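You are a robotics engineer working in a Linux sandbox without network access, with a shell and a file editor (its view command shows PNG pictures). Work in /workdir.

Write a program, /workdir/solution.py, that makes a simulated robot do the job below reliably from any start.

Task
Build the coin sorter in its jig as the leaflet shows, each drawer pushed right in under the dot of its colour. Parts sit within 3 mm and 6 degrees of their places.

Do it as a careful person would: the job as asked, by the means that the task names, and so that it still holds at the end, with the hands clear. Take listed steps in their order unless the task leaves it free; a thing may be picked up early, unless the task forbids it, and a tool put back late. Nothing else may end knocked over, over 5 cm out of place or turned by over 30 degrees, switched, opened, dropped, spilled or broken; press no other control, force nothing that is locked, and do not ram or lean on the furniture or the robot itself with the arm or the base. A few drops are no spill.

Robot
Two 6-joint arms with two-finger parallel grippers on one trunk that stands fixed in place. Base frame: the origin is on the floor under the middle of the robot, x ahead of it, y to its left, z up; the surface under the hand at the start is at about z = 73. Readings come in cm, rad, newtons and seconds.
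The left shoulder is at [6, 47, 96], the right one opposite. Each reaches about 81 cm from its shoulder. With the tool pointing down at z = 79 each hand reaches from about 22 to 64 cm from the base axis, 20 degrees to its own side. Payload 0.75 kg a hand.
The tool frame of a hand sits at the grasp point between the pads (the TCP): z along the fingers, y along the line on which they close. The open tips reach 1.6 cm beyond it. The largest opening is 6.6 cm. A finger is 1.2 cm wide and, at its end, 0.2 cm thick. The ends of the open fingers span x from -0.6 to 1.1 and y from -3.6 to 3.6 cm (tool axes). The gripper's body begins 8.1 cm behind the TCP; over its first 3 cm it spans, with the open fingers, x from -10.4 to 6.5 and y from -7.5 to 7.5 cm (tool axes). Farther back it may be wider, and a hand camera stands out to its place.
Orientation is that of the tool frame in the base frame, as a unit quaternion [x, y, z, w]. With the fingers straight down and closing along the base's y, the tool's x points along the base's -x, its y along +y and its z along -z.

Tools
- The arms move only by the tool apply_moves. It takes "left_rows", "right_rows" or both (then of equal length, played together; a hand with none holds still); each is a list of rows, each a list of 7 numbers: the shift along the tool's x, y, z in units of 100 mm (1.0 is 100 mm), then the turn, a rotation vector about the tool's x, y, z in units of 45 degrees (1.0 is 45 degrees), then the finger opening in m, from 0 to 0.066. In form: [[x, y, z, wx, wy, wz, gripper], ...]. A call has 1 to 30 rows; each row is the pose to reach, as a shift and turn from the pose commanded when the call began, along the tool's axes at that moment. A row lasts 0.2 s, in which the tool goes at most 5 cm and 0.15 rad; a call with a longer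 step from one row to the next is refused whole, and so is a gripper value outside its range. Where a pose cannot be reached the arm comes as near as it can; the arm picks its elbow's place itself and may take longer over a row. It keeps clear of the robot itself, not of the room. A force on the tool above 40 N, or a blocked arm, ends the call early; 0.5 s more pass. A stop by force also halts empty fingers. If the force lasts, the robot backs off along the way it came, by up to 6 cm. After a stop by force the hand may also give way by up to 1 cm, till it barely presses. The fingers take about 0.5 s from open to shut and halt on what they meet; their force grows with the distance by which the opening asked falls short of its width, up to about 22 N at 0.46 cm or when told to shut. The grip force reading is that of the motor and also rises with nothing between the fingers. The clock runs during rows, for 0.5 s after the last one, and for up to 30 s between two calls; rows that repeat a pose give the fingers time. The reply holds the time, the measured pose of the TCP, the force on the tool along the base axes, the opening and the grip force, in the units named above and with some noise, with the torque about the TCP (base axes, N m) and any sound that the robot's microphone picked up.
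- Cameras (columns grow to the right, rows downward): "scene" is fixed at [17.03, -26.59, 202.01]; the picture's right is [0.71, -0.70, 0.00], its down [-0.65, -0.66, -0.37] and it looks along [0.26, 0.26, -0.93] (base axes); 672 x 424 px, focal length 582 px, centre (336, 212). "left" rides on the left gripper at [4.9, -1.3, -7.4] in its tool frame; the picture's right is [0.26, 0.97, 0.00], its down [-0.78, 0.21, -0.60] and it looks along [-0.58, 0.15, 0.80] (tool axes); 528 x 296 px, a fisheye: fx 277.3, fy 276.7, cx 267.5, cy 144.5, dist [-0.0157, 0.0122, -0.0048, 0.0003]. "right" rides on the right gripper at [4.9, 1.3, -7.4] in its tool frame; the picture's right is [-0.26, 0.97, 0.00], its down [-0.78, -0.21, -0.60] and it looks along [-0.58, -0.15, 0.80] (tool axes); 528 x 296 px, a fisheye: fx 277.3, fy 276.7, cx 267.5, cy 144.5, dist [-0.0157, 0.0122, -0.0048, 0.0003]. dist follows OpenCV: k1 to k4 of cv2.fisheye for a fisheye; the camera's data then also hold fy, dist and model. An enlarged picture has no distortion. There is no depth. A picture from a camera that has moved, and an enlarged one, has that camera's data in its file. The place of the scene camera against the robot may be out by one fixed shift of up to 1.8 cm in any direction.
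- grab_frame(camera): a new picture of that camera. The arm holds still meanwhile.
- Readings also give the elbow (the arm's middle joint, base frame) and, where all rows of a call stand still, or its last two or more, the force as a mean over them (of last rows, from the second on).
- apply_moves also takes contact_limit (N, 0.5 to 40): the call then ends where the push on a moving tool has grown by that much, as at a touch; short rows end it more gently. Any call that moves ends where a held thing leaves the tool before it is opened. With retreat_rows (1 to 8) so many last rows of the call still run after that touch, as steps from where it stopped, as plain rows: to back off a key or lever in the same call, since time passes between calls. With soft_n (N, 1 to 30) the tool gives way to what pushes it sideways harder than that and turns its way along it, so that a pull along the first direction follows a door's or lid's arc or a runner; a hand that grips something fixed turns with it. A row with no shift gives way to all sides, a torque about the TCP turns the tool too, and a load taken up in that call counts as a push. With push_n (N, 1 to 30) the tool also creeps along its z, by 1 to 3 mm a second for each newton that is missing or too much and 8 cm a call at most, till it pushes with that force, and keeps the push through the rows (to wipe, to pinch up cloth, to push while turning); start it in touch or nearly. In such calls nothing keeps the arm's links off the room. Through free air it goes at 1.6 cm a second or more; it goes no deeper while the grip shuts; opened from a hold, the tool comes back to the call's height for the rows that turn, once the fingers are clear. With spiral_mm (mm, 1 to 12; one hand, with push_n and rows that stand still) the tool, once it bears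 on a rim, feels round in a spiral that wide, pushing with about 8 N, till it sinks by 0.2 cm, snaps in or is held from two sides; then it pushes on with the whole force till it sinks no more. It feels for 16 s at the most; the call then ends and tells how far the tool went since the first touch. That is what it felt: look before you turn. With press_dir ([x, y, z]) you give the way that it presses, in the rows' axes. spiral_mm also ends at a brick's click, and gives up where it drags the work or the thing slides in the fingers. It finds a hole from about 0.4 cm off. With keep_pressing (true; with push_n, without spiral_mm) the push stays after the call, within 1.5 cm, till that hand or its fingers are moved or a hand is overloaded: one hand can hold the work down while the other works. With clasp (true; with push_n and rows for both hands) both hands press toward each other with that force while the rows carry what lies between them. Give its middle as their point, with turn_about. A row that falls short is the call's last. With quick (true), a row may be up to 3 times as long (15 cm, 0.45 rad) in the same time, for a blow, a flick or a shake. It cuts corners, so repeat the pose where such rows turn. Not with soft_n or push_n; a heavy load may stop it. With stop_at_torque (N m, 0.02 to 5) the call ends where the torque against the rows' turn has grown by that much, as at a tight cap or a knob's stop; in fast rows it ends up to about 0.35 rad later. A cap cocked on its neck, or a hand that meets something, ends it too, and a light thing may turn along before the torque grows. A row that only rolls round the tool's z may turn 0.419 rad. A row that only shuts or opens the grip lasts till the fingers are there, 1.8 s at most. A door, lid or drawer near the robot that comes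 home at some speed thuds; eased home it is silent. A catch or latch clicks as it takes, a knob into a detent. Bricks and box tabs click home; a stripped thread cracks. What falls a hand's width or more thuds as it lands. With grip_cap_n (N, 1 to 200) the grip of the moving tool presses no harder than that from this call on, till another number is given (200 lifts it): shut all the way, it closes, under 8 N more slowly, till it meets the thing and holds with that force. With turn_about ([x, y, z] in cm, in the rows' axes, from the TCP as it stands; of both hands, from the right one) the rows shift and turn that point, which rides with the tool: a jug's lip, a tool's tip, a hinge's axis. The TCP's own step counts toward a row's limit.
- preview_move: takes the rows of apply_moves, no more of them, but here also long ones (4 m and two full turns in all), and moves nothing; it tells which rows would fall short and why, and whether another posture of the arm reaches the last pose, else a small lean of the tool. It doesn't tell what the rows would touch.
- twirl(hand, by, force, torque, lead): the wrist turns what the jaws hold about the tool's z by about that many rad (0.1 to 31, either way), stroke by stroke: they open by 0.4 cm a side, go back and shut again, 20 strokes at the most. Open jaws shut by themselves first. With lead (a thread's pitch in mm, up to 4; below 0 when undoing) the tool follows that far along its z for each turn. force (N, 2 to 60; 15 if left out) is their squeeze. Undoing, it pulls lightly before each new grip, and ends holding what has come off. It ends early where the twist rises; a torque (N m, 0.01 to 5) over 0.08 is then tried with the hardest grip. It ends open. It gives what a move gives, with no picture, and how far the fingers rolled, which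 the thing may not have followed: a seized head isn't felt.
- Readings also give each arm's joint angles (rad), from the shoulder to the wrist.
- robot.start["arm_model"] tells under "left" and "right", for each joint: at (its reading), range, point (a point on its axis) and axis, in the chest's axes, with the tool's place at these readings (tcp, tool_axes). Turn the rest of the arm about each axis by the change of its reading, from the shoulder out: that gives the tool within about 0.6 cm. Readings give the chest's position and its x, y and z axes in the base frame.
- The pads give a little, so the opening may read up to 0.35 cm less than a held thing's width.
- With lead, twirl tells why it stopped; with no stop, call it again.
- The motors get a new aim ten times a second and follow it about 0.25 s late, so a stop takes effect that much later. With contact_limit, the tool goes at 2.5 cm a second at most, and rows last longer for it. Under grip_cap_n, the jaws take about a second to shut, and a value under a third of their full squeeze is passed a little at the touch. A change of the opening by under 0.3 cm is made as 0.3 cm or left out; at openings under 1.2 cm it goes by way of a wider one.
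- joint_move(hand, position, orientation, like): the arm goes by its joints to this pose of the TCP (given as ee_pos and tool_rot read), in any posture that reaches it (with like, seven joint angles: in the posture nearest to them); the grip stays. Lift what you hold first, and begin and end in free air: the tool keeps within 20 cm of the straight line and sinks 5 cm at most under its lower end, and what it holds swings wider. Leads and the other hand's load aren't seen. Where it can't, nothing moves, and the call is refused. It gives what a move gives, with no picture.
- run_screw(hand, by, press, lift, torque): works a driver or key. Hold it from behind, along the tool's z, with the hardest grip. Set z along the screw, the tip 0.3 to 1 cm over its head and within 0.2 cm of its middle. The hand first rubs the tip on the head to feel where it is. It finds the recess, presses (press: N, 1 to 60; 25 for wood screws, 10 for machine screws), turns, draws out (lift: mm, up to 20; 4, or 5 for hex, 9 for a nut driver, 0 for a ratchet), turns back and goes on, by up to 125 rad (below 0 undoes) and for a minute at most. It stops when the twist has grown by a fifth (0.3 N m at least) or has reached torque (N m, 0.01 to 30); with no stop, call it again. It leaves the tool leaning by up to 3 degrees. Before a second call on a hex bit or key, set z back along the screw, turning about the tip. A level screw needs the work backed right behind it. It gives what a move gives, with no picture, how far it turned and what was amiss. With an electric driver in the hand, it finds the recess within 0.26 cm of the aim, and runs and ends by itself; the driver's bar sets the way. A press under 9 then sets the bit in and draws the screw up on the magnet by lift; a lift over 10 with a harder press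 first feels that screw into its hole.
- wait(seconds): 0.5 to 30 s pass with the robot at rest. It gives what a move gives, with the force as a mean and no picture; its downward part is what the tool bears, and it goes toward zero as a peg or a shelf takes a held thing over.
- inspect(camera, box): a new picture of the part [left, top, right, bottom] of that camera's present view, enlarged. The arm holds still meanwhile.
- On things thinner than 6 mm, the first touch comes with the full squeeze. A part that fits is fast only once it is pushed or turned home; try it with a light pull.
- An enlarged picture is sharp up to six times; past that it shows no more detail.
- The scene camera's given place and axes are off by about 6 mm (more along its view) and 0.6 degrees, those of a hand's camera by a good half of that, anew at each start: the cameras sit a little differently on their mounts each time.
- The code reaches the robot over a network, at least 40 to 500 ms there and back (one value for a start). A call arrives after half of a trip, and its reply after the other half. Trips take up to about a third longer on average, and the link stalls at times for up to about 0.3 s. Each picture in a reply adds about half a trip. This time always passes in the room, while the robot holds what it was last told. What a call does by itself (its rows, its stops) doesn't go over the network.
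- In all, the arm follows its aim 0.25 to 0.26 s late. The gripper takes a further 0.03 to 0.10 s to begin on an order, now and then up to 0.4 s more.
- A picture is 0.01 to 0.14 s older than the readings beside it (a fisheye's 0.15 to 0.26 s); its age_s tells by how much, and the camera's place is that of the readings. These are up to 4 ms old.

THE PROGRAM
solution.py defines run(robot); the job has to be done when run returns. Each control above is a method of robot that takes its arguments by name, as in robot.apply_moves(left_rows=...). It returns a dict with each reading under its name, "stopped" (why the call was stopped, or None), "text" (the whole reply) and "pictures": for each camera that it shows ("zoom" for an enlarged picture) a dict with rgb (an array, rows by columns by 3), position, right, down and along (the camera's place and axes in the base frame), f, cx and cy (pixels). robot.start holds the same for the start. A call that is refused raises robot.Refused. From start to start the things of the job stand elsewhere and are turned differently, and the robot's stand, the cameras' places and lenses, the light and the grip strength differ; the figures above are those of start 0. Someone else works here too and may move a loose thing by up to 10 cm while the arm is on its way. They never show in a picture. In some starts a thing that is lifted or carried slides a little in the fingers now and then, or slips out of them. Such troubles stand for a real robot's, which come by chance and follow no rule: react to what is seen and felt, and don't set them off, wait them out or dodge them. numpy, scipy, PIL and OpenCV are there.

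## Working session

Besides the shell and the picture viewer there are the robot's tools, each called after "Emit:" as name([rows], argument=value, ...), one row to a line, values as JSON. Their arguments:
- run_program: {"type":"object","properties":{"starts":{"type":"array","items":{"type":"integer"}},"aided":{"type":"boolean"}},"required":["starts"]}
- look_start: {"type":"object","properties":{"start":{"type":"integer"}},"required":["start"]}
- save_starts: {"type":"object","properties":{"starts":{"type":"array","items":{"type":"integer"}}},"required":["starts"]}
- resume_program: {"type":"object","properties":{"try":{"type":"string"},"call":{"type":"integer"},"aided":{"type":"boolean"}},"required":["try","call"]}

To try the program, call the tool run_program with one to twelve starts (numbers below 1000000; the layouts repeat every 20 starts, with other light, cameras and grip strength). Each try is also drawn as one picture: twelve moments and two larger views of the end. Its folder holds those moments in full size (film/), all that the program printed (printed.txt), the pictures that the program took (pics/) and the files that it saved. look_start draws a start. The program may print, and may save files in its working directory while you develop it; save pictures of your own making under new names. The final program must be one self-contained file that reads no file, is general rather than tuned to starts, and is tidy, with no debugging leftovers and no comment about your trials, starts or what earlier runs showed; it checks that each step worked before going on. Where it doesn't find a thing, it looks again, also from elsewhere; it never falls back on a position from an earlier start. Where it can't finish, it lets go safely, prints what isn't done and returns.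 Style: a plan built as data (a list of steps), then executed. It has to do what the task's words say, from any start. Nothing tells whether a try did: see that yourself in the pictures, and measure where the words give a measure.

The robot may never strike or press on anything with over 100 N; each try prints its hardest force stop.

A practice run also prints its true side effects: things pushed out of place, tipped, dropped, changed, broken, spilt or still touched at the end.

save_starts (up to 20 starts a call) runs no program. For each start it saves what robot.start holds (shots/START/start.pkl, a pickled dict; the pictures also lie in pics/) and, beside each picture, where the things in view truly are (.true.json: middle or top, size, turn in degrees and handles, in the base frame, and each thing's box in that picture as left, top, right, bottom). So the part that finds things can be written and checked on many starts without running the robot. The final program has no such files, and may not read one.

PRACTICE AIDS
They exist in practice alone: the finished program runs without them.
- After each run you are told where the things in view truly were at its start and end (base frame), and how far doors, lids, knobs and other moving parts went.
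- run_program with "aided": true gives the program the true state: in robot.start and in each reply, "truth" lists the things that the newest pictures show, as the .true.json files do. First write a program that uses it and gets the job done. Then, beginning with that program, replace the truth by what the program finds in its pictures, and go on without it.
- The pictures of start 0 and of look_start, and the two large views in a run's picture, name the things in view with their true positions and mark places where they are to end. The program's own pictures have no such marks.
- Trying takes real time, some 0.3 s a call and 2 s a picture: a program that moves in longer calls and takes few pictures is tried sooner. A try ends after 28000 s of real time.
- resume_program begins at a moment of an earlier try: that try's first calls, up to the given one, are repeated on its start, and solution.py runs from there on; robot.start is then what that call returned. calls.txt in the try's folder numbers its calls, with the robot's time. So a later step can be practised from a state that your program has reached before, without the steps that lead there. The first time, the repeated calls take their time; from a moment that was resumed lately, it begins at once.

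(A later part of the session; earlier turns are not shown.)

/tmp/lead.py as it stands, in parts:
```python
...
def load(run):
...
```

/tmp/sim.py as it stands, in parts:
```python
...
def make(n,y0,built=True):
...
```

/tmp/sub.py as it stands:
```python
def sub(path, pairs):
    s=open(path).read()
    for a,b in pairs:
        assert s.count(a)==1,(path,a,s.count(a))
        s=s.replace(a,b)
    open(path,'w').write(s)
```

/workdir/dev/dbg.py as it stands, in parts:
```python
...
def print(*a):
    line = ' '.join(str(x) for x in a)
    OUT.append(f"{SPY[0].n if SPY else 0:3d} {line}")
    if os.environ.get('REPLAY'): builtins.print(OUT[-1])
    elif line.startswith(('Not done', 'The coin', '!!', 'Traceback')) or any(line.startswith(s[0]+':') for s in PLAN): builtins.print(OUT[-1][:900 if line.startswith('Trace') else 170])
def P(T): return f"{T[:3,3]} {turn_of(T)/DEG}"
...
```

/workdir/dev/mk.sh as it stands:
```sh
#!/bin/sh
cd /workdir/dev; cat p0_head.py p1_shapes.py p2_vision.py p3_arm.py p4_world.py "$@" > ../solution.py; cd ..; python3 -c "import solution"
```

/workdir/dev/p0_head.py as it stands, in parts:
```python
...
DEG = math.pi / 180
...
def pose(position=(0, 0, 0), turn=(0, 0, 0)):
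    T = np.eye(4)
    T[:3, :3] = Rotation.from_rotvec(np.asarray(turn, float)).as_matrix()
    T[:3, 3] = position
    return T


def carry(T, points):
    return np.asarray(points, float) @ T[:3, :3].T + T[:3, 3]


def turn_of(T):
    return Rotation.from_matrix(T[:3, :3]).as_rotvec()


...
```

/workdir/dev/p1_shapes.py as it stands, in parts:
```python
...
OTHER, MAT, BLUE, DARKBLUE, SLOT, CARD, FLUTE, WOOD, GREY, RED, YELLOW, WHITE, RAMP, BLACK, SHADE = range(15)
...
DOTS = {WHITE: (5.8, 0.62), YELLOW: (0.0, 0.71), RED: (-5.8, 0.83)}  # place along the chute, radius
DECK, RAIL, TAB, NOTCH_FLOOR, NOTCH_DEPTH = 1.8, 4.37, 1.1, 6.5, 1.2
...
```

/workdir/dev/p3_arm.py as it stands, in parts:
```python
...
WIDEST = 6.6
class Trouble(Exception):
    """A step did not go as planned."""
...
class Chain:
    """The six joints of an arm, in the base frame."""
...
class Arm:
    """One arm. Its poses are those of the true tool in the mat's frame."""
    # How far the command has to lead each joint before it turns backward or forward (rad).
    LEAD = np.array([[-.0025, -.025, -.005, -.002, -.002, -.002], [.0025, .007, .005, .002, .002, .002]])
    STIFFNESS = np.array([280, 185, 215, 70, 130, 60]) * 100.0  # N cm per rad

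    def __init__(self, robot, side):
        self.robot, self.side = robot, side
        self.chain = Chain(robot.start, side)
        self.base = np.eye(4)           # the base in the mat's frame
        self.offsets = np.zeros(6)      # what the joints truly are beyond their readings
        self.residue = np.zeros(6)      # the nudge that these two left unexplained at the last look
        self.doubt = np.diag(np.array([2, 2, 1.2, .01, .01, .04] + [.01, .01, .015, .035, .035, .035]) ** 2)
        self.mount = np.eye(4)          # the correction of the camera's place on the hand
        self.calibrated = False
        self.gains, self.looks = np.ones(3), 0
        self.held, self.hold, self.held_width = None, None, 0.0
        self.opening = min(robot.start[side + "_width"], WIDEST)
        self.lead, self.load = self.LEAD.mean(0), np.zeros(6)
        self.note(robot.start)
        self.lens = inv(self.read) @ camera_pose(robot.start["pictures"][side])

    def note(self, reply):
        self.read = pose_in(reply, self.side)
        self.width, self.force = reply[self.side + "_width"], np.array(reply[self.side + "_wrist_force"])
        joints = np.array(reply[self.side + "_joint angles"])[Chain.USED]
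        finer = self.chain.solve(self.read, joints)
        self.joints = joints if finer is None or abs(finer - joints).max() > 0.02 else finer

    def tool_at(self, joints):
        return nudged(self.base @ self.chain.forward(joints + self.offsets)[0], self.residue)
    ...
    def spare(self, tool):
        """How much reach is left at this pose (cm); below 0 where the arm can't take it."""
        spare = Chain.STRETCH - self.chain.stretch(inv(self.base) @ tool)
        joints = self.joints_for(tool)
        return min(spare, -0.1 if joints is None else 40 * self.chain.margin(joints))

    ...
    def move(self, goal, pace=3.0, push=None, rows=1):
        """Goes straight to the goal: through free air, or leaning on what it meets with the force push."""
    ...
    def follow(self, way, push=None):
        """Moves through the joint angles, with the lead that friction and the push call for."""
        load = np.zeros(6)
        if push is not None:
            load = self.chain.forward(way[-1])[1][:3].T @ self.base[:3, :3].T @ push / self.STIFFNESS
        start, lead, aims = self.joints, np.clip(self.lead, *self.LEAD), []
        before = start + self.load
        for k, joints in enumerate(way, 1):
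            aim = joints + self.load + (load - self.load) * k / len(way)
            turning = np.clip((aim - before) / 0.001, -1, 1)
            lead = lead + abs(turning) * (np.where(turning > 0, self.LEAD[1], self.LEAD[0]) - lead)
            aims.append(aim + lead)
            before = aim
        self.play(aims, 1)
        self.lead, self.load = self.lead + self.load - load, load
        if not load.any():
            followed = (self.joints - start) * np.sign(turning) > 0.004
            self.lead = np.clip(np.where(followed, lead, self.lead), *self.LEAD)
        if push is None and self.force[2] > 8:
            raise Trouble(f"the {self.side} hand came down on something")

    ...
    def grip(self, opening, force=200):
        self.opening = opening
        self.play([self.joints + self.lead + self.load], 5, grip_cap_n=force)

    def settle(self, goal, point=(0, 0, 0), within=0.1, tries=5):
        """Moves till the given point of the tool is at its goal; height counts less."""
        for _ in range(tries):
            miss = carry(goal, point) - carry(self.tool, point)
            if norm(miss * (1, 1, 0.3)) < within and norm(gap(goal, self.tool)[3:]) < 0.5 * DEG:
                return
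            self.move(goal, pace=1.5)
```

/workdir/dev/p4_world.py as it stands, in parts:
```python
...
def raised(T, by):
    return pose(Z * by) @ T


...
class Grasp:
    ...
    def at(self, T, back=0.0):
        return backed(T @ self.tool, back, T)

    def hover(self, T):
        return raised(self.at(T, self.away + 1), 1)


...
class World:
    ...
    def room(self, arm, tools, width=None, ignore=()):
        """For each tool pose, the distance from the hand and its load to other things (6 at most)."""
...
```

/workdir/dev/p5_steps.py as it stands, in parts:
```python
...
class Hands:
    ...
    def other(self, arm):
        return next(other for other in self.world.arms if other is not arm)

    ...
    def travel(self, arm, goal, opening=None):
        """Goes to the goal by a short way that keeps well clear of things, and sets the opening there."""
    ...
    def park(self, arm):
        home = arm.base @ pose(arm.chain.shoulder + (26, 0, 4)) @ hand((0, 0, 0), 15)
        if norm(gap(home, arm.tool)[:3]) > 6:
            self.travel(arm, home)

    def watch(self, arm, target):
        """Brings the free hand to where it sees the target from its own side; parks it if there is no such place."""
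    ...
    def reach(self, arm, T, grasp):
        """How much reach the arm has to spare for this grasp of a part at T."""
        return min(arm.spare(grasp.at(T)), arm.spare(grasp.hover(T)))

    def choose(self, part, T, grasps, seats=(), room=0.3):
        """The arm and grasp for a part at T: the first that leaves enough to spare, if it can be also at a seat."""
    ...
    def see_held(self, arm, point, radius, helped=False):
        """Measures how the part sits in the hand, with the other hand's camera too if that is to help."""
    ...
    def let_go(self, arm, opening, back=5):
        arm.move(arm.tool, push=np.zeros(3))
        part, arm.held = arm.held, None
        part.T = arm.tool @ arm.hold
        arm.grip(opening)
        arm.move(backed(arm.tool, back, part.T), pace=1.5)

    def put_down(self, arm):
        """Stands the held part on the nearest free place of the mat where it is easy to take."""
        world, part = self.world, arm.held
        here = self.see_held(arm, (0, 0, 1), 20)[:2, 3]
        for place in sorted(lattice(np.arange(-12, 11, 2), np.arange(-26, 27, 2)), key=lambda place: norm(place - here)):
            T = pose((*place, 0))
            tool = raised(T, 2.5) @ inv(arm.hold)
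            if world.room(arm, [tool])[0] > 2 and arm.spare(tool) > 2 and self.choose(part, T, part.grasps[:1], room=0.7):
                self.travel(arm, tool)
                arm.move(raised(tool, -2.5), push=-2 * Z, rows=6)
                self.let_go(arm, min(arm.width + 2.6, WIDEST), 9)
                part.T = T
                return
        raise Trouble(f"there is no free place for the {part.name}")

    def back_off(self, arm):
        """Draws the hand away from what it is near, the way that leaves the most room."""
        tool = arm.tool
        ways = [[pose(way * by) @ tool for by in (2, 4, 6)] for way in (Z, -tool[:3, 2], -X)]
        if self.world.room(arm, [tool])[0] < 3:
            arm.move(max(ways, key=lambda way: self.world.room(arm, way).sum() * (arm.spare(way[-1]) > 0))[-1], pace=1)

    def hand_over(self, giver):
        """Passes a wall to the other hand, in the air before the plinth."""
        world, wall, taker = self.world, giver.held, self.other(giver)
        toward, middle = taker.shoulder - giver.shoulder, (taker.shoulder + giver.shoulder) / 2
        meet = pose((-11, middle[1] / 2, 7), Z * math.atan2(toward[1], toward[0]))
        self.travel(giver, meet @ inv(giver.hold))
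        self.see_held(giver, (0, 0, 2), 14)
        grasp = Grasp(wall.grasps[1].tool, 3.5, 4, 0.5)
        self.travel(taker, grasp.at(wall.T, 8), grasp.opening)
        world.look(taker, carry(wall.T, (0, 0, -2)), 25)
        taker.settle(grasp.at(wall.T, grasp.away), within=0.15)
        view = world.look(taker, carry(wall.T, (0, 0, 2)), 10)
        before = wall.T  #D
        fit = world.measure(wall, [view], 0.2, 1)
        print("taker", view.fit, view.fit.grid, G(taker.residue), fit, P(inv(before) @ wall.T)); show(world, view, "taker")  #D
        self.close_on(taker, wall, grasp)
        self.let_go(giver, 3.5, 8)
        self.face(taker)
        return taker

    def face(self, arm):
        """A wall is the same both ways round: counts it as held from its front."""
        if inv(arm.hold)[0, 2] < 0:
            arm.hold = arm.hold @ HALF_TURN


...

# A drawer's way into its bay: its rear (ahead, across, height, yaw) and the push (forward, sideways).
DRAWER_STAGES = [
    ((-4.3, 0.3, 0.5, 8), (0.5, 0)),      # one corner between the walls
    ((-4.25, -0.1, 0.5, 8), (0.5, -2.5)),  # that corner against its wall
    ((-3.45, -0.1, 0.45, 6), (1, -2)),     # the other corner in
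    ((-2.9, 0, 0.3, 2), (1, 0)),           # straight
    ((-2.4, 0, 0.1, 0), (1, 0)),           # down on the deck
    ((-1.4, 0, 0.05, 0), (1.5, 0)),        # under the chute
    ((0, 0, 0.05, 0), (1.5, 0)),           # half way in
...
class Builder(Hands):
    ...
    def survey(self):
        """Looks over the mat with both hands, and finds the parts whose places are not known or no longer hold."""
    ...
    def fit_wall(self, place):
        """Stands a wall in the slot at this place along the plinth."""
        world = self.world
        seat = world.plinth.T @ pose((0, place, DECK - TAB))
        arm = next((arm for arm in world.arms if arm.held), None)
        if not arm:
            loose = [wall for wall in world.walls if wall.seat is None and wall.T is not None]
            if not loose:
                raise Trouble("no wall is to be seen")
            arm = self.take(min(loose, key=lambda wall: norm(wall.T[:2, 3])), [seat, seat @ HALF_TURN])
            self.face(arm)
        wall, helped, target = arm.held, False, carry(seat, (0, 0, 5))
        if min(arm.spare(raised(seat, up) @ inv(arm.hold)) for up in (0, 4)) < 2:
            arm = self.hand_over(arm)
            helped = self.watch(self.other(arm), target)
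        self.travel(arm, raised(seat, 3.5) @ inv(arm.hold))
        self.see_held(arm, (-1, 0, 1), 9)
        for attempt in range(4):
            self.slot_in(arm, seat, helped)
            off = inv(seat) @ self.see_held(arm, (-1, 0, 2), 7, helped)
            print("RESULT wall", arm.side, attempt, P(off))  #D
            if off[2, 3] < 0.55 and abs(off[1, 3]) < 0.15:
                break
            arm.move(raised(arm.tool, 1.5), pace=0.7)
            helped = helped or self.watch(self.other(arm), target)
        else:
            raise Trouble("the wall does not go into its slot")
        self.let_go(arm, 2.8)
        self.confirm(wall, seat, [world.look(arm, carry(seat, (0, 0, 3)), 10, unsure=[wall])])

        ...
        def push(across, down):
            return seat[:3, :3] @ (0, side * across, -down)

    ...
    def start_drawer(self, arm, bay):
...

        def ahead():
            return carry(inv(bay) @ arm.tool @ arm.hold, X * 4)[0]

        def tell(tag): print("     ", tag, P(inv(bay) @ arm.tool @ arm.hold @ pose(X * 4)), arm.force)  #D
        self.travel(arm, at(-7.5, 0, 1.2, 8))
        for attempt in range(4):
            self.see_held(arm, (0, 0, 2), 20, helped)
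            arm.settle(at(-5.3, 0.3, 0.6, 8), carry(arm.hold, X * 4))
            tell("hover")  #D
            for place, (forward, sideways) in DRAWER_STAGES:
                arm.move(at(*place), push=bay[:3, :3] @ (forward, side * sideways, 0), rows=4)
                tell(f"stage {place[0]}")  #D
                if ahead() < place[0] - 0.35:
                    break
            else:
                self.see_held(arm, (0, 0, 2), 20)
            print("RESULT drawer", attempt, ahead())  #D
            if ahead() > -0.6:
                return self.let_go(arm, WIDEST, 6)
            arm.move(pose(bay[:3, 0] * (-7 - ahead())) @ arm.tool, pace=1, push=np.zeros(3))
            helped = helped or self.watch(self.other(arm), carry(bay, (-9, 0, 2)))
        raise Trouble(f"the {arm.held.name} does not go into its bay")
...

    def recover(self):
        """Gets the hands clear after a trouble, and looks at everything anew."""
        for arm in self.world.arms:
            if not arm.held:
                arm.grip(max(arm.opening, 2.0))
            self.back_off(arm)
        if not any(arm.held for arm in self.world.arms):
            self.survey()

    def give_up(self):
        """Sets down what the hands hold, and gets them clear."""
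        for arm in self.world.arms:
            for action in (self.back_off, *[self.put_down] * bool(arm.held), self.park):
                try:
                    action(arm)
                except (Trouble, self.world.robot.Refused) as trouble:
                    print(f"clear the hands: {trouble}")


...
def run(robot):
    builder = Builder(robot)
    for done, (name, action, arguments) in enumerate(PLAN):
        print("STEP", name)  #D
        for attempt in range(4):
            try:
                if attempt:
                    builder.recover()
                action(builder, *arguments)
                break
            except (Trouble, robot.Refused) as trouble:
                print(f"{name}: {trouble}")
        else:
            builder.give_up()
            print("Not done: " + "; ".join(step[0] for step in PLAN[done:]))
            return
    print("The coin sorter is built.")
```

```bash
cd /workdir; cat > /tmp/lead2.py <<'E'
import sys; sys.path.insert(0,'/tmp')
from lead import *
run, side, a, b = sys.argv[1], sys.argv[2], int(sys.argv[3]), int(sys.argv[4])
for n,js,bf,af,read,cmd,f,w in load(run)[side]:
    if a<=n<=b: print(n, len(js)-1, 'daim', (js[-1]-js[0])*1000, 'dq', (af-bf)*1000, 'lead', (js[-1]-af)*1000, 'cmd-read', (cmd[:3,3]-read[:3,3])*10, 'f', f)
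E
python3 /tmp/lead2.py 022_start28 right 253 264; echo;  python3 /tmp/lead2.py 022_start29 right 185 197; echo; python3 /tmp/lead2.py 022_start22 right 242 253
```

```text
254 3 daim [-35.4  44.5 -98.2  34.1  -4.2 -64.5] dq [-33.2  48.9 -91.9  26.6  -0.1 -57.6] lead [-1.2  2.1 -8.9  3.5 -2.9 -3.1] cmd-read [1.  2.  1.3] f [ -3.5 -10.1   2.9]
255 2 daim [  6.6 -36.5  12.5   7.   -3.9  -2.4] dq [ 0.4  0.4  3.7  7.6 -5.7 -7.2] lead [  5.  -34.7  -0.1   2.9  -1.1   1.7] cmd-read [-1.1  6.8 21.4] f [ 3.7 10.  -4. ]
256 2 daim [ 1.2 -4.8 -9.9 -1.9  5.9  8.7] dq [ 2.5 -2.3  4.6 -2.4 -3.3 15.4] lead [  3.7 -37.2 -14.6   3.4   8.   -5. ] cmd-read [ 1.5  8.5 28. ] f [ 0.4 -0.2 -4. ]
257 2 daim [ -5.   -2.4  -6.1   2.1   5.1 -14.8] dq [ -1.7   1.8 -18.3  14.   12.  -25.2] lead [  0.4 -41.5  -2.4  -8.4   1.2   5.4] cmd-read [ 3.   6.4 27.8] f [-0.3 -1.  -2.9]
258 5 daim [-18.1  43.7 -17.8  -7.8 -15.4 -11.4] dq [-16.4   9.3 -29.4  -4.8  -1.7 -11.6] lead [ -1.3  -7.1   9.2 -11.4 -12.5   5.6] cmd-read [0.7 1.  2.5] f [-2.9 -4.8  3.3]
259 5 daim [ -6.7 -43.2  40.   -9.   -6.8  16.8] dq [ -6.1  -8.4  36.1 -15.6 -20.1   8.9] lead [ -1.9 -41.8  13.2  -4.8   0.8  13.6] cmd-read [ 2.5  1.7 22.2] f [ 3.4  8.5 -3.6]
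260 5 daim [ -7.2  68.6 -86.   30.   45.2 -25.8] dq [ -6.5  29.8 -74.4  28.9  44.1 -17. ] lead [-2.5 -3.   1.7 -3.7  1.9  4.8] cmd-read [ 1.8 -1.2  1.7] f [-4.6 -9.7  2.3]
261 5 daim [  11.2   71.3 -146.6   41.8   92.7  -20.9] dq [   3.6   72.3 -144.9   39.6   92.1  -17.1] lead [ 5.2 -4.  -0.1 -1.5  2.6  1. ] cmd-read [-2.3  2.   2.8] f [ -4.4 -12.7   1.2]
262 5 daim [ -4.8  48.2 -91.8  21.1  50.2 -18. ] dq [   0.1   51.8 -100.6   25.1   54.5  -19.1] lead [ 0.3 -7.7  8.7 -5.5 -1.7  2.1] cmd-read [ 0.1 -0.3  2.6] f [ -5.1 -12.8   3.7]
263 5 daim [-19.7  23.7 -47.7  10.4   3.2 -32.1] dq [ -9.1  24.  -47.5  14.3  12.8 -36.4] lead [-10.3  -8.    8.5  -9.4 -11.2   6.4] cmd-read [ 6.3 -2.3  3.5] f [ -9.4 -16.2   4.3]
264 5 daim [-21.7  37.5 -77.2  18.8   7.3 -50.4] dq [-14.6  38.9 -60.6  19.5   5.4 -42.1] lead [-17.4  -9.5  -8.1 -10.1  -9.3  -1.8] cmd-read [12.  -2.1 10.5] f [-12.8 -15.4   2.4]

186 3 daim [-37.5  55.6 -79.4  39.4 -12.7 -73.4] dq [-34.9  60.6 -69.2  36.9 -14.  -68.2] lead [ -0.9   7.  -12.1   4.7  -1.5  -5.5] cmd-read [ 1.5  2.5 -0.6] f [-4.7 -7.7  3.5]
187 2 daim [  6.2 -36.9 -10.3   2.7   5.2  -5.1] dq [ 4.9  1.2 -6.6  2.4  0.4 -5.4] lead [  0.4 -31.1 -15.7   4.9   3.3  -5.3] cmd-read [ 4.8  8.2 20.8] f [ 0.5 -0.9 -4.2]
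188 2 daim [-8.6 -6.2 -3.7  0.6  0.8  0. ] dq [-6.4 -4.6 -4.3  8.  -0.3 -5.3] lead [ -1.8 -32.7 -15.1  -2.6   4.4   0. ] cmd-read [ 6.4  7.3 22.2] f [ 0.2 -0.6 -5.5]
189 2 daim [  7.7  -1.6   6.2 -11.7   1.3   9.3] dq [ 2.1 -0.2 -2.4 -3.7  2.9  1. ] lead [  3.8 -34.   -6.5 -10.6   2.8   8.3] cmd-read [ 3.3  7.6 20.9] f [ 1.7  1.9 -4.4]
190 5 daim [-24.   44.9 -32.6  10.5 -11.2 -28.8] dq [-17.9   4.4 -31.2   6.3  -6.6 -25. ] lead [-2.2  6.4 -7.9 -6.4 -1.9  4.5] cmd-read [ 2.3  1.2 -0.6] f [-4.7 -6.4  2.7]
191 5 daim [ -8.9  -5.7  29.2 -14.   -3.6  13.4] dq [-10.    1.3  12.1 -13.7  -1.    8.3] lead [-1.1 -0.6  9.1 -6.8 -4.5  9.6] cmd-read [-0.9 -2.  -2. ] f [1.5 4.  1.5]
192 5 daim [ -4.5  23.8 -60.1  39.3  33.5 -24. ] dq [ -6.4  18.3 -47.6  46.9  23.5 -27.4] lead [  0.8   4.9  -3.4 -14.3   5.5  13. ] cmd-read [ 1.4  0.  -0.3] f [-3.3 -6.8  2.4]
193 5 daim [ 15.1  39.8 -81.8  54.   66.6  -1.1] dq [ 12.6  45.3 -86.3  45.9  75.9  10.6] lead [ 3.4 -0.6  1.1 -6.2 -3.7  1.3] cmd-read [-1.   2.   0.4] f [-2.1 -3.3  2.6]
194 5 daim [ -1.4  26.6 -46.7  24.9  32.5  -8.7] dq [ -0.   17.9 -34.5  22.   25.4  -8.8] lead [  2.    8.  -11.2  -3.3   3.5   1.4] cmd-read [ 0.9  2.3 -0.7] f [-4.7 -9.8  2.2]
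195 5 daim [-22.6  15.1 -30.7  10.8  -7.6 -29.6] dq [-11.   19.7 -30.7  20.4   3.8 -29.6] lead [ -9.6   3.5 -11.2 -12.9  -7.9   1.4] cmd-read [6.8 0.6 2.5] f [-11.3 -11.1   3.5]
196 5 daim [-23.4  21.2 -44.7  19.3  -3.  -44.7] dq [-20.1  23.6 -41.5  18.9   0.5 -44.8] lead [-13.    1.  -14.4 -12.4 -11.3   1.5] cmd-read [9.  0.8 4.8] f [-10.5 -10.3   3. ]

243 3 daim [-35.5  55.3 -84.  -25.9  -4.8  -7.1] dq [-34.1  55.9 -71.3 -22.8  -7.6  -6.6] lead [  0.4   2.    0.5 -14.8  -5.7  13.6] cmd-read [0.8 1.2 0.1] f [-4.4 -9.2  3.5]
244 2 daim [ 8.7 -9.6 -5.3 -0.5  6.8  7.6] dq [ 4.6  0.1 -9.8 -5.5  4.8  8.7] lead [ 4.5 -7.6  5.1 -9.7 -3.7 12.4] cmd-read [-1.6  2.4  4. ] f [-3.4 -8.9  2.2]
245 2 daim [-6.  -8.6 14.   9.2 -6.  -9.4] dq [-0.  -0.7  4.9  0.8 -1.5 -0.3] lead [ -1.5 -15.5  14.2  -1.3  -8.2   3.3] cmd-read [-0.  -0.3  4.8] f [2.2 4.2 0.1]
246 5 daim [-18.9  33.3 -39.5  11.2  -6.3 -29.6] dq [-16.8  20.  -31.1  15.7  -1.4 -30.8] lead [ -3.7  -2.3   5.8  -5.8 -13.1   4.6] cmd-read [ 1.5  0.2 -0. ] f [ -4.  -10.5   3.3]
247 5 daim [ -7.  -42.5  39.  -13.3  -6.   16.9] dq [ -4.1  -8.4  37.  -18.6 -21.   17.6] lead [ -6.5 -36.4   7.7  -0.5   1.9   3.9] cmd-read [ 5.   0.6 19.9] f [ 4.7 13.  -3.5]
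248 5 daim [ -7.   68.  -84.8  32.1  44.1 -28.3] dq [ -7.   28.1 -73.3  39.7  40.4 -30.9] lead [-6.5  3.5 -3.7 -8.2  5.6  6.5] cmd-read [ 4.5 -3.   0. ] f [-5.3 -7.9  3.3]
249 5 daim [  11.3   69.7 -144.1   46.9   91.3  -26.5] dq [   1.    76.7 -155.6   45.3  101.1  -28.7] lead [ 3.8 -3.6  7.8 -6.6 -4.2  8.7] cmd-read [-1.8  1.   0.4] f [ -5.4 -12.2   3.2]
250 5 daim [ -5.7  46.8 -89.2  22.8  49.  -19.9] dq [ -0.7  45.5 -85.4  20.   41.4 -12.6] lead [-1.2 -2.2  3.9 -3.9  3.3  1.4] cmd-read [ 0.8 -1.6  0.6] f [ -5.3 -12.2   2.5]
251 5 daim [-18.9  22.6 -45.2   9.3   1.5 -30.9] dq [-18.2  18.7 -36.3   8.3   2.3 -28.2] lead [-1.9  1.7 -4.9 -2.8  2.5 -1.2] cmd-read [ 1.7 -0.4  1. ] f [ -4.8 -10.9   3.9]
252 5 daim [-21.8  35.1 -71.8  17.3   6.2 -48.3] dq [-21.7  35.4 -73.6  19.7   4.9 -48.6] lead [-2.   1.3 -3.1 -5.2  3.8 -0.9] cmd-read [ 1.8 -1.2  0.8] f [ -6.2 -13.6   2.1]
```

```bash
cd /workdir; cat > /tmp/band.py <<'E'
import sys; sys.path.insert(0,'/tmp')
from lead import *
import glob, os
D=[]
for run in sorted(os.path.basename(p) for p in glob.glob('/workdir/runs/02[012]_*') if os.path.exists(p+'/log.pkl')):
    out=load(run)
    st=pickle.load(open(f'/workdir/runs/{run}/log.pkl','rb'))[0]
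    for side,rows in out.items():
        ch=Chain(st,side)
        for j in range(6):
            last=None
            for n,js,b,a,read,cmd,f,w in rows:
                d=np.diff(js[:,j]); d=d[abs(d)>2e-4]
                dq=a[j]-b[j]
                if last is not None and abs(a-last[3]).max()>0.25: last=None
                if len(d) and abs(dq)>(0.006 if j!=0 else .004) and np.sign(d[-1])==np.sign(dq):
                    s=np.sign(dq); lead=js[-1,j]-a[j]
                    if last is not None and last[0]==-s:
                        r=norm((read[:3,3]-ch.shoulder)[:2]); 
                        wr=norm((read[:3,3]-20*read[:3,2]-ch.shoulder)[:2])
                        D.append((run,side,j,(lead-last[1])*s*1000,r,wr,a[1],s,len(js)))
                    last=(s,lead,n,a)
pickle.dump(D,open('/tmp/band.pkl','wb'))
for j in range(6):
    A=np.array([d[3:] for d in D if d[2]==j]); print(j,len(A),np.percentile(A[:,0],[10,25,50,75,90]))
    if j in (1,2):
        for lo,hi in ((20,45),(45,50),(50,55),(55,60),(60,65),(65,70),(70,85)):
            k=(A[:,1]>=lo)&(A[:,1]<hi)
            if k.sum()>3: print('   r',lo,hi,k.sum(),np.percentile(A[k,0],[10,25,50,75,90]))
for run in sorted({d[0] for d in D}):
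    print(run,[ (side,round(np.median([d[3] for d in D if d[0]==run and d[1]==side and d[2]==1] or [0]),1)) for side in ('left','right')])
E
python3 /tmp/band.py
```

```text
0 518 [ 1.5  2.9  4.6  7.4 11.2]
1 614 [34.2 38.6 42.6 50.2 58.9]
   r 20 45 20 [26.5 29.7 33.1 36.6 37.9]
   r 45 50 53 [31.3 34.4 36.9 40.1 44.5]
   r 50 55 110 [34.6 37.4 40.3 42.2 47.5]
   r 55 60 234 [38.  41.  44.9 53.8 59.7]
   r 60 65 147 [37.2 41.9 47.7 55.  61.7]
   r 65 70 49 [28.2 33.6 41.7 52.  60.7]
2 765 [ 4.1  7.9 12.1 16.2 20.5]
   r 20 45 53 [ 6.7  9.6 11.4 14.6 17. ]
   r 45 50 73 [ 6.8  9.4 12.3 15.9 18.7]
   r 50 55 135 [ 5.9  9.1 12.8 16.  19.6]
   r 55 60 259 [ 5.   8.3 12.1 16.2 21.1]
   r 60 65 203 [-0.4  5.3 11.6 17.7 22.6]
   r 65 70 42 [ 3.6  7.5 14.1 16.3 18.8]
3 929 [-8.8 -3.9  1.3  6.2 11.5]
4 565 [-2.5  0.5  4.2  8.  11.8]
5 923 [-7.8 -3.3  2.3  7.8 13.5]
020_start11 [('left', 45.4), ('right', 42.8)]
020_start13 [('left', 39.4), ('right', 44.0)]
020_start14 [('left', 46.5), ('right', 36.6)]
020_start16 [('left', 42.7), ('right', 41.3)]
020_start17 [('left', 44.6), ('right', 41.1)]
020_start18 [('left', 42.4), ('right', 47.7)]
020_start19 [('left', 44.8), ('right', 45.9)]
020_start3 [('left', 41.5), ('right', 44.3)]
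020_start35 [('left', 43.9), ('right', 43.9)]
020_start8 [('left', 37.8), ('right', 39.4)]
021_start20 [('left', 37.3), ('right', 45.2)]
021_start21 [('left', 43.7), ('right', 47.0)]
021_start23 [('left', 44.3), ('right', 44.5)]
021_start55 [('left', 42.1), ('right', 46.7)]
022_start22 [('left', 41.0), ('right', 45.9)]
022_start24 [('left', 45.0), ('right', 41.3)]
022_start25 [('left', 41.8), ('right', 61.6)]
022_start26 [('left', 40.8), ('right', 42.4)]
022_start27 [('left', 36.1), ('right', 57.4)]
022_start28 [('left', 43.2), ('right', 40.7)]
022_start29 [('left', 40.4), ('right', 48.1)]
022_start75 [('left', 41.9), ('right', 54.0)]
```

```bash
cd /workdir; cat /tmp/sim.py; cat /tmp/w.py; python3 /tmp/w.py 022 | cut -c1-200 | head -60; grep -c "RESULT wall" runs/022_*/debug.txt
```

```text
import pickle,numpy as np,sys,time
sys.path.insert(0,'/workdir')
from solution import *
import builtins; print=builtins.print
class R: pass
def make(n,y0,built=True):
    r=R(); r.start=pickle.load(open(f'/workdir/shots/{n}/start.pkl','rb'))
    b=Builder(r); w=b.world
    for a in w.arms: a.base=pose((-54,-y0,-75))
    for k,wall in enumerate(w.walls):
        w.fixtures.append(Body('rack',RACK,pose((-2,16+4.2*k,0))))
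        wall.T=wall.seat=w.plinth.T@pose((0,SLOTS[k],.7))
    w.chute.T=w.plinth.T@pose(Z*6) if built else pose((11,18.5,0))
    for c,p in ((RED,(-7.5,-17.5)),(YELLOW,(5.45,-22)),(WHITE,(-7.5,-26.5))): w.drawers[c].T=pose((*p,0))
    return b,w
import sys,re,glob
for f in sorted(glob.glob(f'/workdir/runs/{sys.argv[1]}*/debug.txt')):
    L=[l.rstrip() for l in open(f)]
    for i,l in enumerate(L):
        m=re.search(r'RESULT wall (\w+) (\d) \[([^]]*)\]',l)
        if m and (float(m[3].split()[2])>.55 or abs(float(m[3].split()[1]))>=.15):
            j=max(k for k in range(i) if 'hover' in L[k])
            print('==',f.split('/')[-2],m[1],m[2])
            for x in L[j-1:i+1]:
                if 'wider' in x or 'upright' in x: continue
                x=re.sub(r'held \[.*\)\] \[[^]]*\] \[[^]]*\]','held',x); print(re.sub(r' +',' ',x)[:150])
runs/022_start22/debug.txt:4
runs/022_start24/debug.txt:4
runs/022_start25/debug.txt:0
runs/022_start26/debug.txt:4
runs/022_start27/debug.txt:0
runs/022_start28/debug.txt:4
runs/022_start29/debug.txt:4
runs/022_start75/debug.txt:2
```

View /workdir/runs/022_start29/film.png

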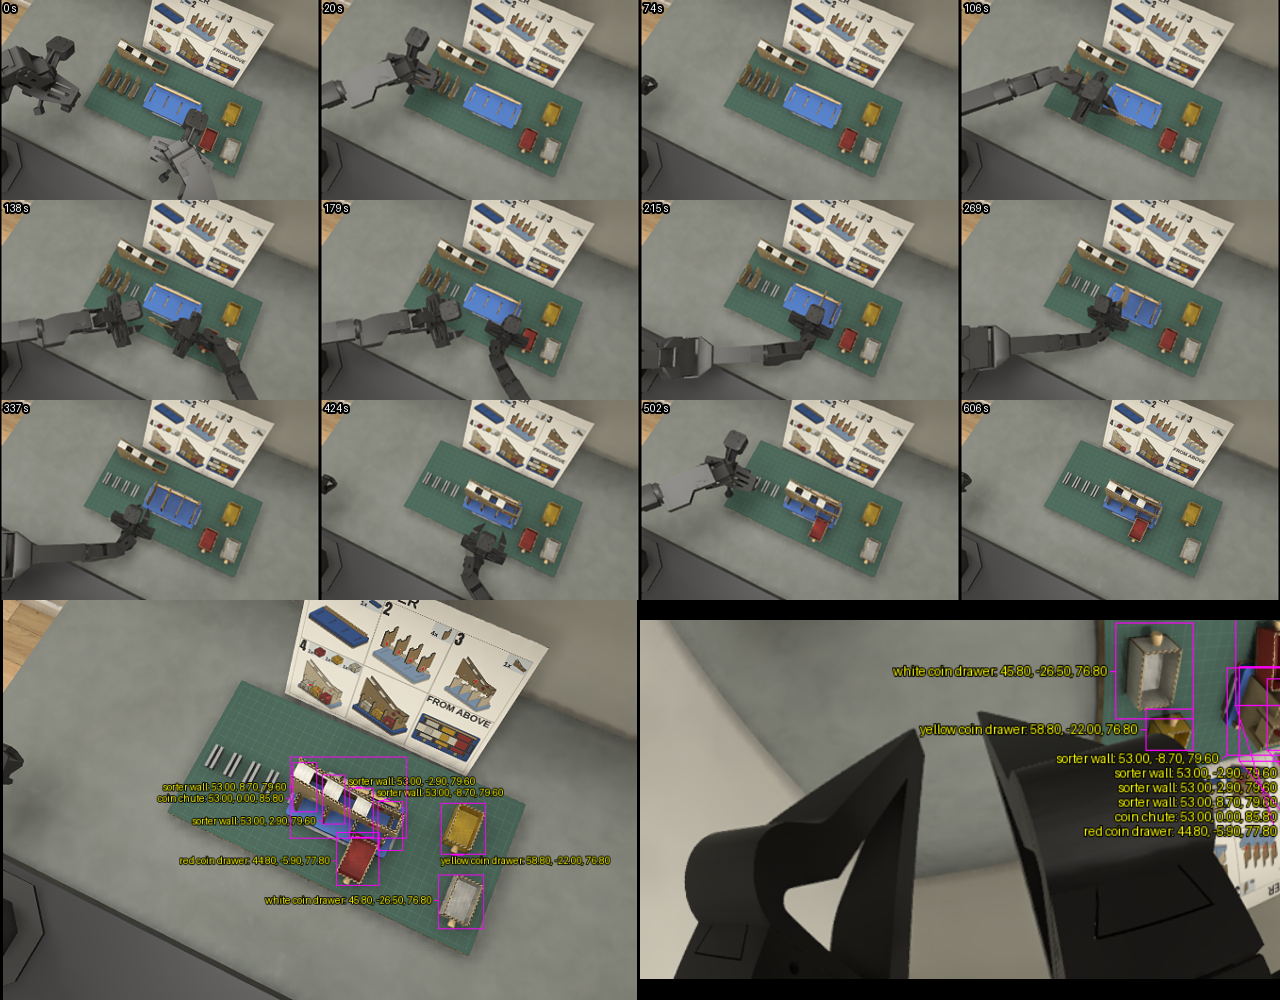

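```bash
cd /workdir; cat > /tmp/t.py <<'E'
import sys; sys.path.insert(0,'/tmp')
from sim import *
b,w=make(8,0)
arm=w.arms[1]; d=w.drawers[WHITE]
for c in (RED,YELLOW): w.drawers[c].T=w.drawers[c].seat=w.plinth.T@pose((.37,DOTS[c][0],DECK))
arm.held=d; arm.width=4.95
for piv in (0,-14,-28):
  arm.hold=inv(d.grasps[1].tool)@pose((-2.6,0,2.3))@pose(turn=Y*piv*DEG)@pose((2.6,0,-2.3))
  for place in ((-12,-4),(-12,-14),(-8,-18),(-8,-24),(0,-20),(4,-22)):
    T=pose((*place,0)); tool=raised(T,2.5)@inv(arm.hold); g=d.grasps[0]
    print(piv,place,w.room(arm,[tool]),round(arm.spare(tool),1),b.choose(d,T,d.grasps[:1],room=.7) is not None, w.room(arm,[g.at(T),g.at(T,2.5),g.hover(T)],g.opening,[d,w.arms[0]]), b.reach(arm,T,g))
E
python3 /tmp/t.py
```

```text
0 (-12, -4) [1.66] 13.4 False [0.67 2.44 5.91] 12.784483333063697
0 (-12, -14) [2.41] 22.3 False [0.67 2.44 5.91] 21.6421504415912
0 (-8, -18) [2.5] 23.5 False [0.67 2.44 5.91] 22.669825787306266
0 (-8, -24) [2.5] 18.3 False [0.67 2.44 5.91] 19.87994577483704
0 (0, -20) [2.5] 19.6 False [0.67 2.44 5.91] 18.56817371768303
0 (4, -22) [2.5] 17.7 False [0.67 2.44 5.91] 16.662058885804242
-14 (-12, -4) [1.66] 12.0 False [0.67 2.44 5.91] 12.784483333063697
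-14 (-12, -14) [2.41] 20.7 False [0.67 2.44 5.91] 21.6421504415912
-14 (-8, -18) [2.5] 21.4 False [0.67 2.44 5.91] 22.669825787306266
-14 (-8, -24) [2.5] 25.7 False [0.67 2.44 5.91] 19.87994577483704
-14 (0, -20) [2.5] 17.0 False [0.67 2.44 5.91] 18.56817371768303
-14 (4, -22) [2.5] 14.9 False [0.67 2.44 5.91] 16.662058885804242
-28 (-12, -4) [1.66] 9.9 False [0.67 2.44 5.91] 12.784483333063697
-28 (-12, -14) [2.41] 18.1 False [0.67 2.44 5.91] 21.6421504415912
-28 (-8, -18) [2.5] 18.4 False [0.67 2.44 5.91] 22.669825787306266
-28 (-8, -24) [2.5] 22.3 False [0.67 2.44 5.91] 19.87994577483704
-28 (0, -20) [2.5] 13.5 False [0.67 2.44 5.91] 18.56817371768303
-28 (4, -22) [2.5] 11.3 False [0.67 2.44 5.91] 16.662058885804242
```

```bash
cd /workdir/dev; cat > /tmp/e.py <<'E'
import sys; sys.path.insert(0,'/tmp')
from sub import sub
sub('p3_arm.py',[
('''    # How far the command has to lead each joint before it turns backward or forward (rad).
    LEAD = np.array([[-.0025, -.025, -.005, -.002, -.002, -.002], [.0025, .007, .005, .002, .002, .002]])
''','''    # How far the command has to lead each joint before it turns backward or forward (rad); the sag adds per cm of reach.
    LEAD = np.array([[-.0025, .007, -.005, -.002, -.002, -.002], [.0025, .007, .005, .002, .002, .002]])
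    SAG = np.array([[0, -.00066, 0, 0, 0, 0], [0, 0, 0, 0, 0, 0]])
'''),
('''        self.lead, self.load = self.LEAD.mean(0), np.zeros(6)
        self.note(robot.start)
''','''        self.note(robot.start)
        self.lead, self.load = self.band.mean(0), np.zeros(6)
'''),
('''        self.joints = joints if finer is None or abs(finer - joints).max() > 0.02 else finer
''','''        self.joints = joints if finer is None or abs(finer - joints).max() > 0.02 else finer
        self.band = self.LEAD + self.SAG * norm((self.read[:3, 3] - self.chain.shoulder)[:2])
'''),
('np.clip(self.lead, *self.LEAD), []','np.clip(self.lead, *self.band), []'),
('np.where(turning > 0, self.LEAD[1], self.LEAD[0])','np.where(turning > 0, self.band[1], self.band[0])'),
('''            self.lead = np.clip(np.where(followed, lead, self.lead), *self.LEAD)''',
 '''            self.lead = np.clip(np.where(followed, np.where(turning > 0, self.band[1], self.band[0]), self.lead), *self.band)'''),
('''            self.lead, self.load = self.LEAD.mean(0), np.zeros(6)
        if self.held''','''            self.lead, self.load = self.band.mean(0), np.zeros(6)
        if self.held'''),
])
sub('p5_steps.py',[
('part.grasps[:1], room=0.7):','part.grasps[:1], room=0.6):'),
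('''        self.let_go(giver, 3.5, 8)
        self.face(taker)
''','''        self.let_go(giver, 3.5, 8)
        self.park(giver)
        self.face(taker)
'''),
('''        if min(arm.spare(raised(seat, up) @ inv(arm.hold)) for up in (0, 4)) < 2:
            arm = self.hand_over(arm)
            helped = self.watch(self.other(arm), target)
        self.travel(arm, raised(seat, 3.5) @ inv(arm.hold))
''','''        for _ in world.arms:
            if min(arm.spare(raised(seat, up) @ inv(arm.hold)) for up in (0, 4)) < 2:
                arm, helped = self.hand_over(arm), True
        self.travel(arm, raised(seat, 3.5) @ inv(arm.hold))
        helped = helped and self.watch(self.other(arm), target)
'''),
('''# A drawer's way into its bay: its rear (ahead, across, height, yaw) and the push (forward, sideways).''',
 '''# A drawer's way into its bay: its rear (ahead, across, height, yaw) and the push (forward, sideways), if any.'''),
('''    ((-2.9, 0, 0.3, 2), (1, 0)),           # straight
    ((-2.4, 0, 0.1, 0), (1, 0)),           # down on the deck
''','''    ((-2.9, 0, 0.3, 2), (1, 0)),           # straight
    ((-2.6, 0, 0.1, 0), None),             # down on the deck
'''),
('''        def ahead():
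            return carry(inv(bay) @ arm.tool @ arm.hold, X * 4)[0]

        def tell(tag): print("     ", tag, P(inv(bay) @ arm.tool @ arm.hold @ pose(X * 4)), arm.force)  #D
        self.travel(arm, at(-7.5, 0, 1.2, 8))
        for attempt in range(4):
            self.see_held(arm, (0, 0, 2), 20, helped)
            arm.settle(at(-5.3, 0.3, 0.6, 8), carry(arm.hold, X * 4))
            tell("hover")  #D
            for place, (forward, sideways) in DRAWER_STAGES:
                arm.move(at(*place), push=bay[:3, :3] @ (forward, side * sideways, 0), rows=4)
                tell(f"stage {place[0]}")  #D
                if ahead() < place[0] - 0.35:
                    break
            else:
                self.see_held(arm, (0, 0, 2), 20)
            print("RESULT drawer", attempt, ahead())  #D
            if ahead() > -0.6:
                return self.let_go(arm, WIDEST, 6)
            arm.move(pose(bay[:3, 0] * (-7 - ahead())) @ arm.tool, pace=1, push=np.zeros(3))
''','''        def rear():
            return carry(inv(bay) @ arm.tool @ arm.hold, X * 4)

        def reaches(place, push):
            for _ in range(3):
                arm.move(at(*place), push=push and bay[:3, :3] @ (push[0], side * push[1], 0), rows=4)
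                tell(f"stage {place[0]}")  #D
                if push or rear()[2] < place[2] + 0.2:
                    return rear()[0] > place[0] - 0.3
            return False

        def lies_in():
            off = inv(bay) @ self.see_held(arm, (0, 0, 2), 20)
            return rear()[0] > -0.6 and rear()[2] < 0.6 and norm(turn_of(off)) < 8 * DEG

        def tell(tag): print("     ", tag, P(inv(bay) @ arm.tool @ arm.hold @ pose(X * 4)), arm.force)  #D
        self.travel(arm, at(-7.5, 0, 1.2, 8))
        for attempt in range(3):
            self.see_held(arm, (0, 0, 2), 20, helped)
            inmost = at(*DRAWER_STAGES[-1][0])
            print("inmost", arm.spare(inmost), self.world.room(arm, [inmost], ignore=[arm.held]))  #D
            if arm.spare(inmost) < 0.4 or self.world.room(arm, [inmost], ignore=[arm.held])[0] < 0.15:
                raise Trouble(f"the {arm.held.name} has shifted in the fingers")
            arm.settle(at(-5.3, 0.3, 0.6, 8), carry(arm.hold, X * 4))
            tell("hover")  #D
            if all(reaches(*stage) for stage in DRAWER_STAGES) and lies_in():
                return self.let_go(arm, WIDEST, 6)
            print("!! drawer blocked", attempt, rear())  #D
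            arm.move(pose(bay[:3, 0] * (-7 - rear()[0])) @ arm.tool, pace=1, push=np.zeros(3))
'''),
('''    def recover(self):
        """Gets the hands clear after a trouble, and looks at everything anew."""
        for arm in self.world.arms:
            if not arm.held:
                arm.grip(max(arm.opening, 2.0))
            self.back_off(arm)
        if not any(arm.held for arm in self.world.arms):
            self.survey()

    def give_up(self):
        """Sets down what the hands hold, and gets them clear."""
        for arm in self.world.arms:
            for action in (self.back_off, *[self.put_down] * bool(arm.held), self.park):
                try:
                    action(arm)
                except (Trouble, self.world.robot.Refused) as trouble:
                    print(f"clear the hands: {trouble}")
''','''    def withdraw(self, keep=()):
        """Gets the hands clear, as far as that goes, and sets down what they hold but for the parts to keep."""
        for arm in sorted(self.world.arms, key=lambda arm: bool(arm.held)):
            if arm.held:
                actions = [self.back_off] if arm.held in keep else [self.back_off, self.put_down, self.park]
            else:
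                actions = [lambda arm: arm.grip(max(arm.opening, 2.0)), self.back_off, self.park]
            for action in actions:
                try:
                    action(arm)
                except (Trouble, self.world.robot.Refused) as trouble:
                    print(f"clear the hands: {trouble}")

    def recover(self):
        """Makes a fresh start after a trouble. A wall stays in the hand, since it would hardly stand alone."""
        self.withdraw(keep=self.world.walls)
        if not any(arm.held for arm in self.world.arms):
            self.survey()
'''),
('builder.give_up()','builder.withdraw()'),
('for attempt in range(4):\n            try:','for attempt in range(5):\n            try:'),
])
E
python3 /tmp/e.py; ./mk.sh p5_steps.py dbg.py; grep -n "LEAD" p3_arm.py
```

```text
90:    LEAD = np.array([[-.0025, .007, -.005, -.002, -.002, -.002], [.0025, .007, .005, .002, .002, .002]])
116:        self.band = self.LEAD + self.SAG * norm((self.read[:3, 3] - self.chain.shoulder)[:2])
```

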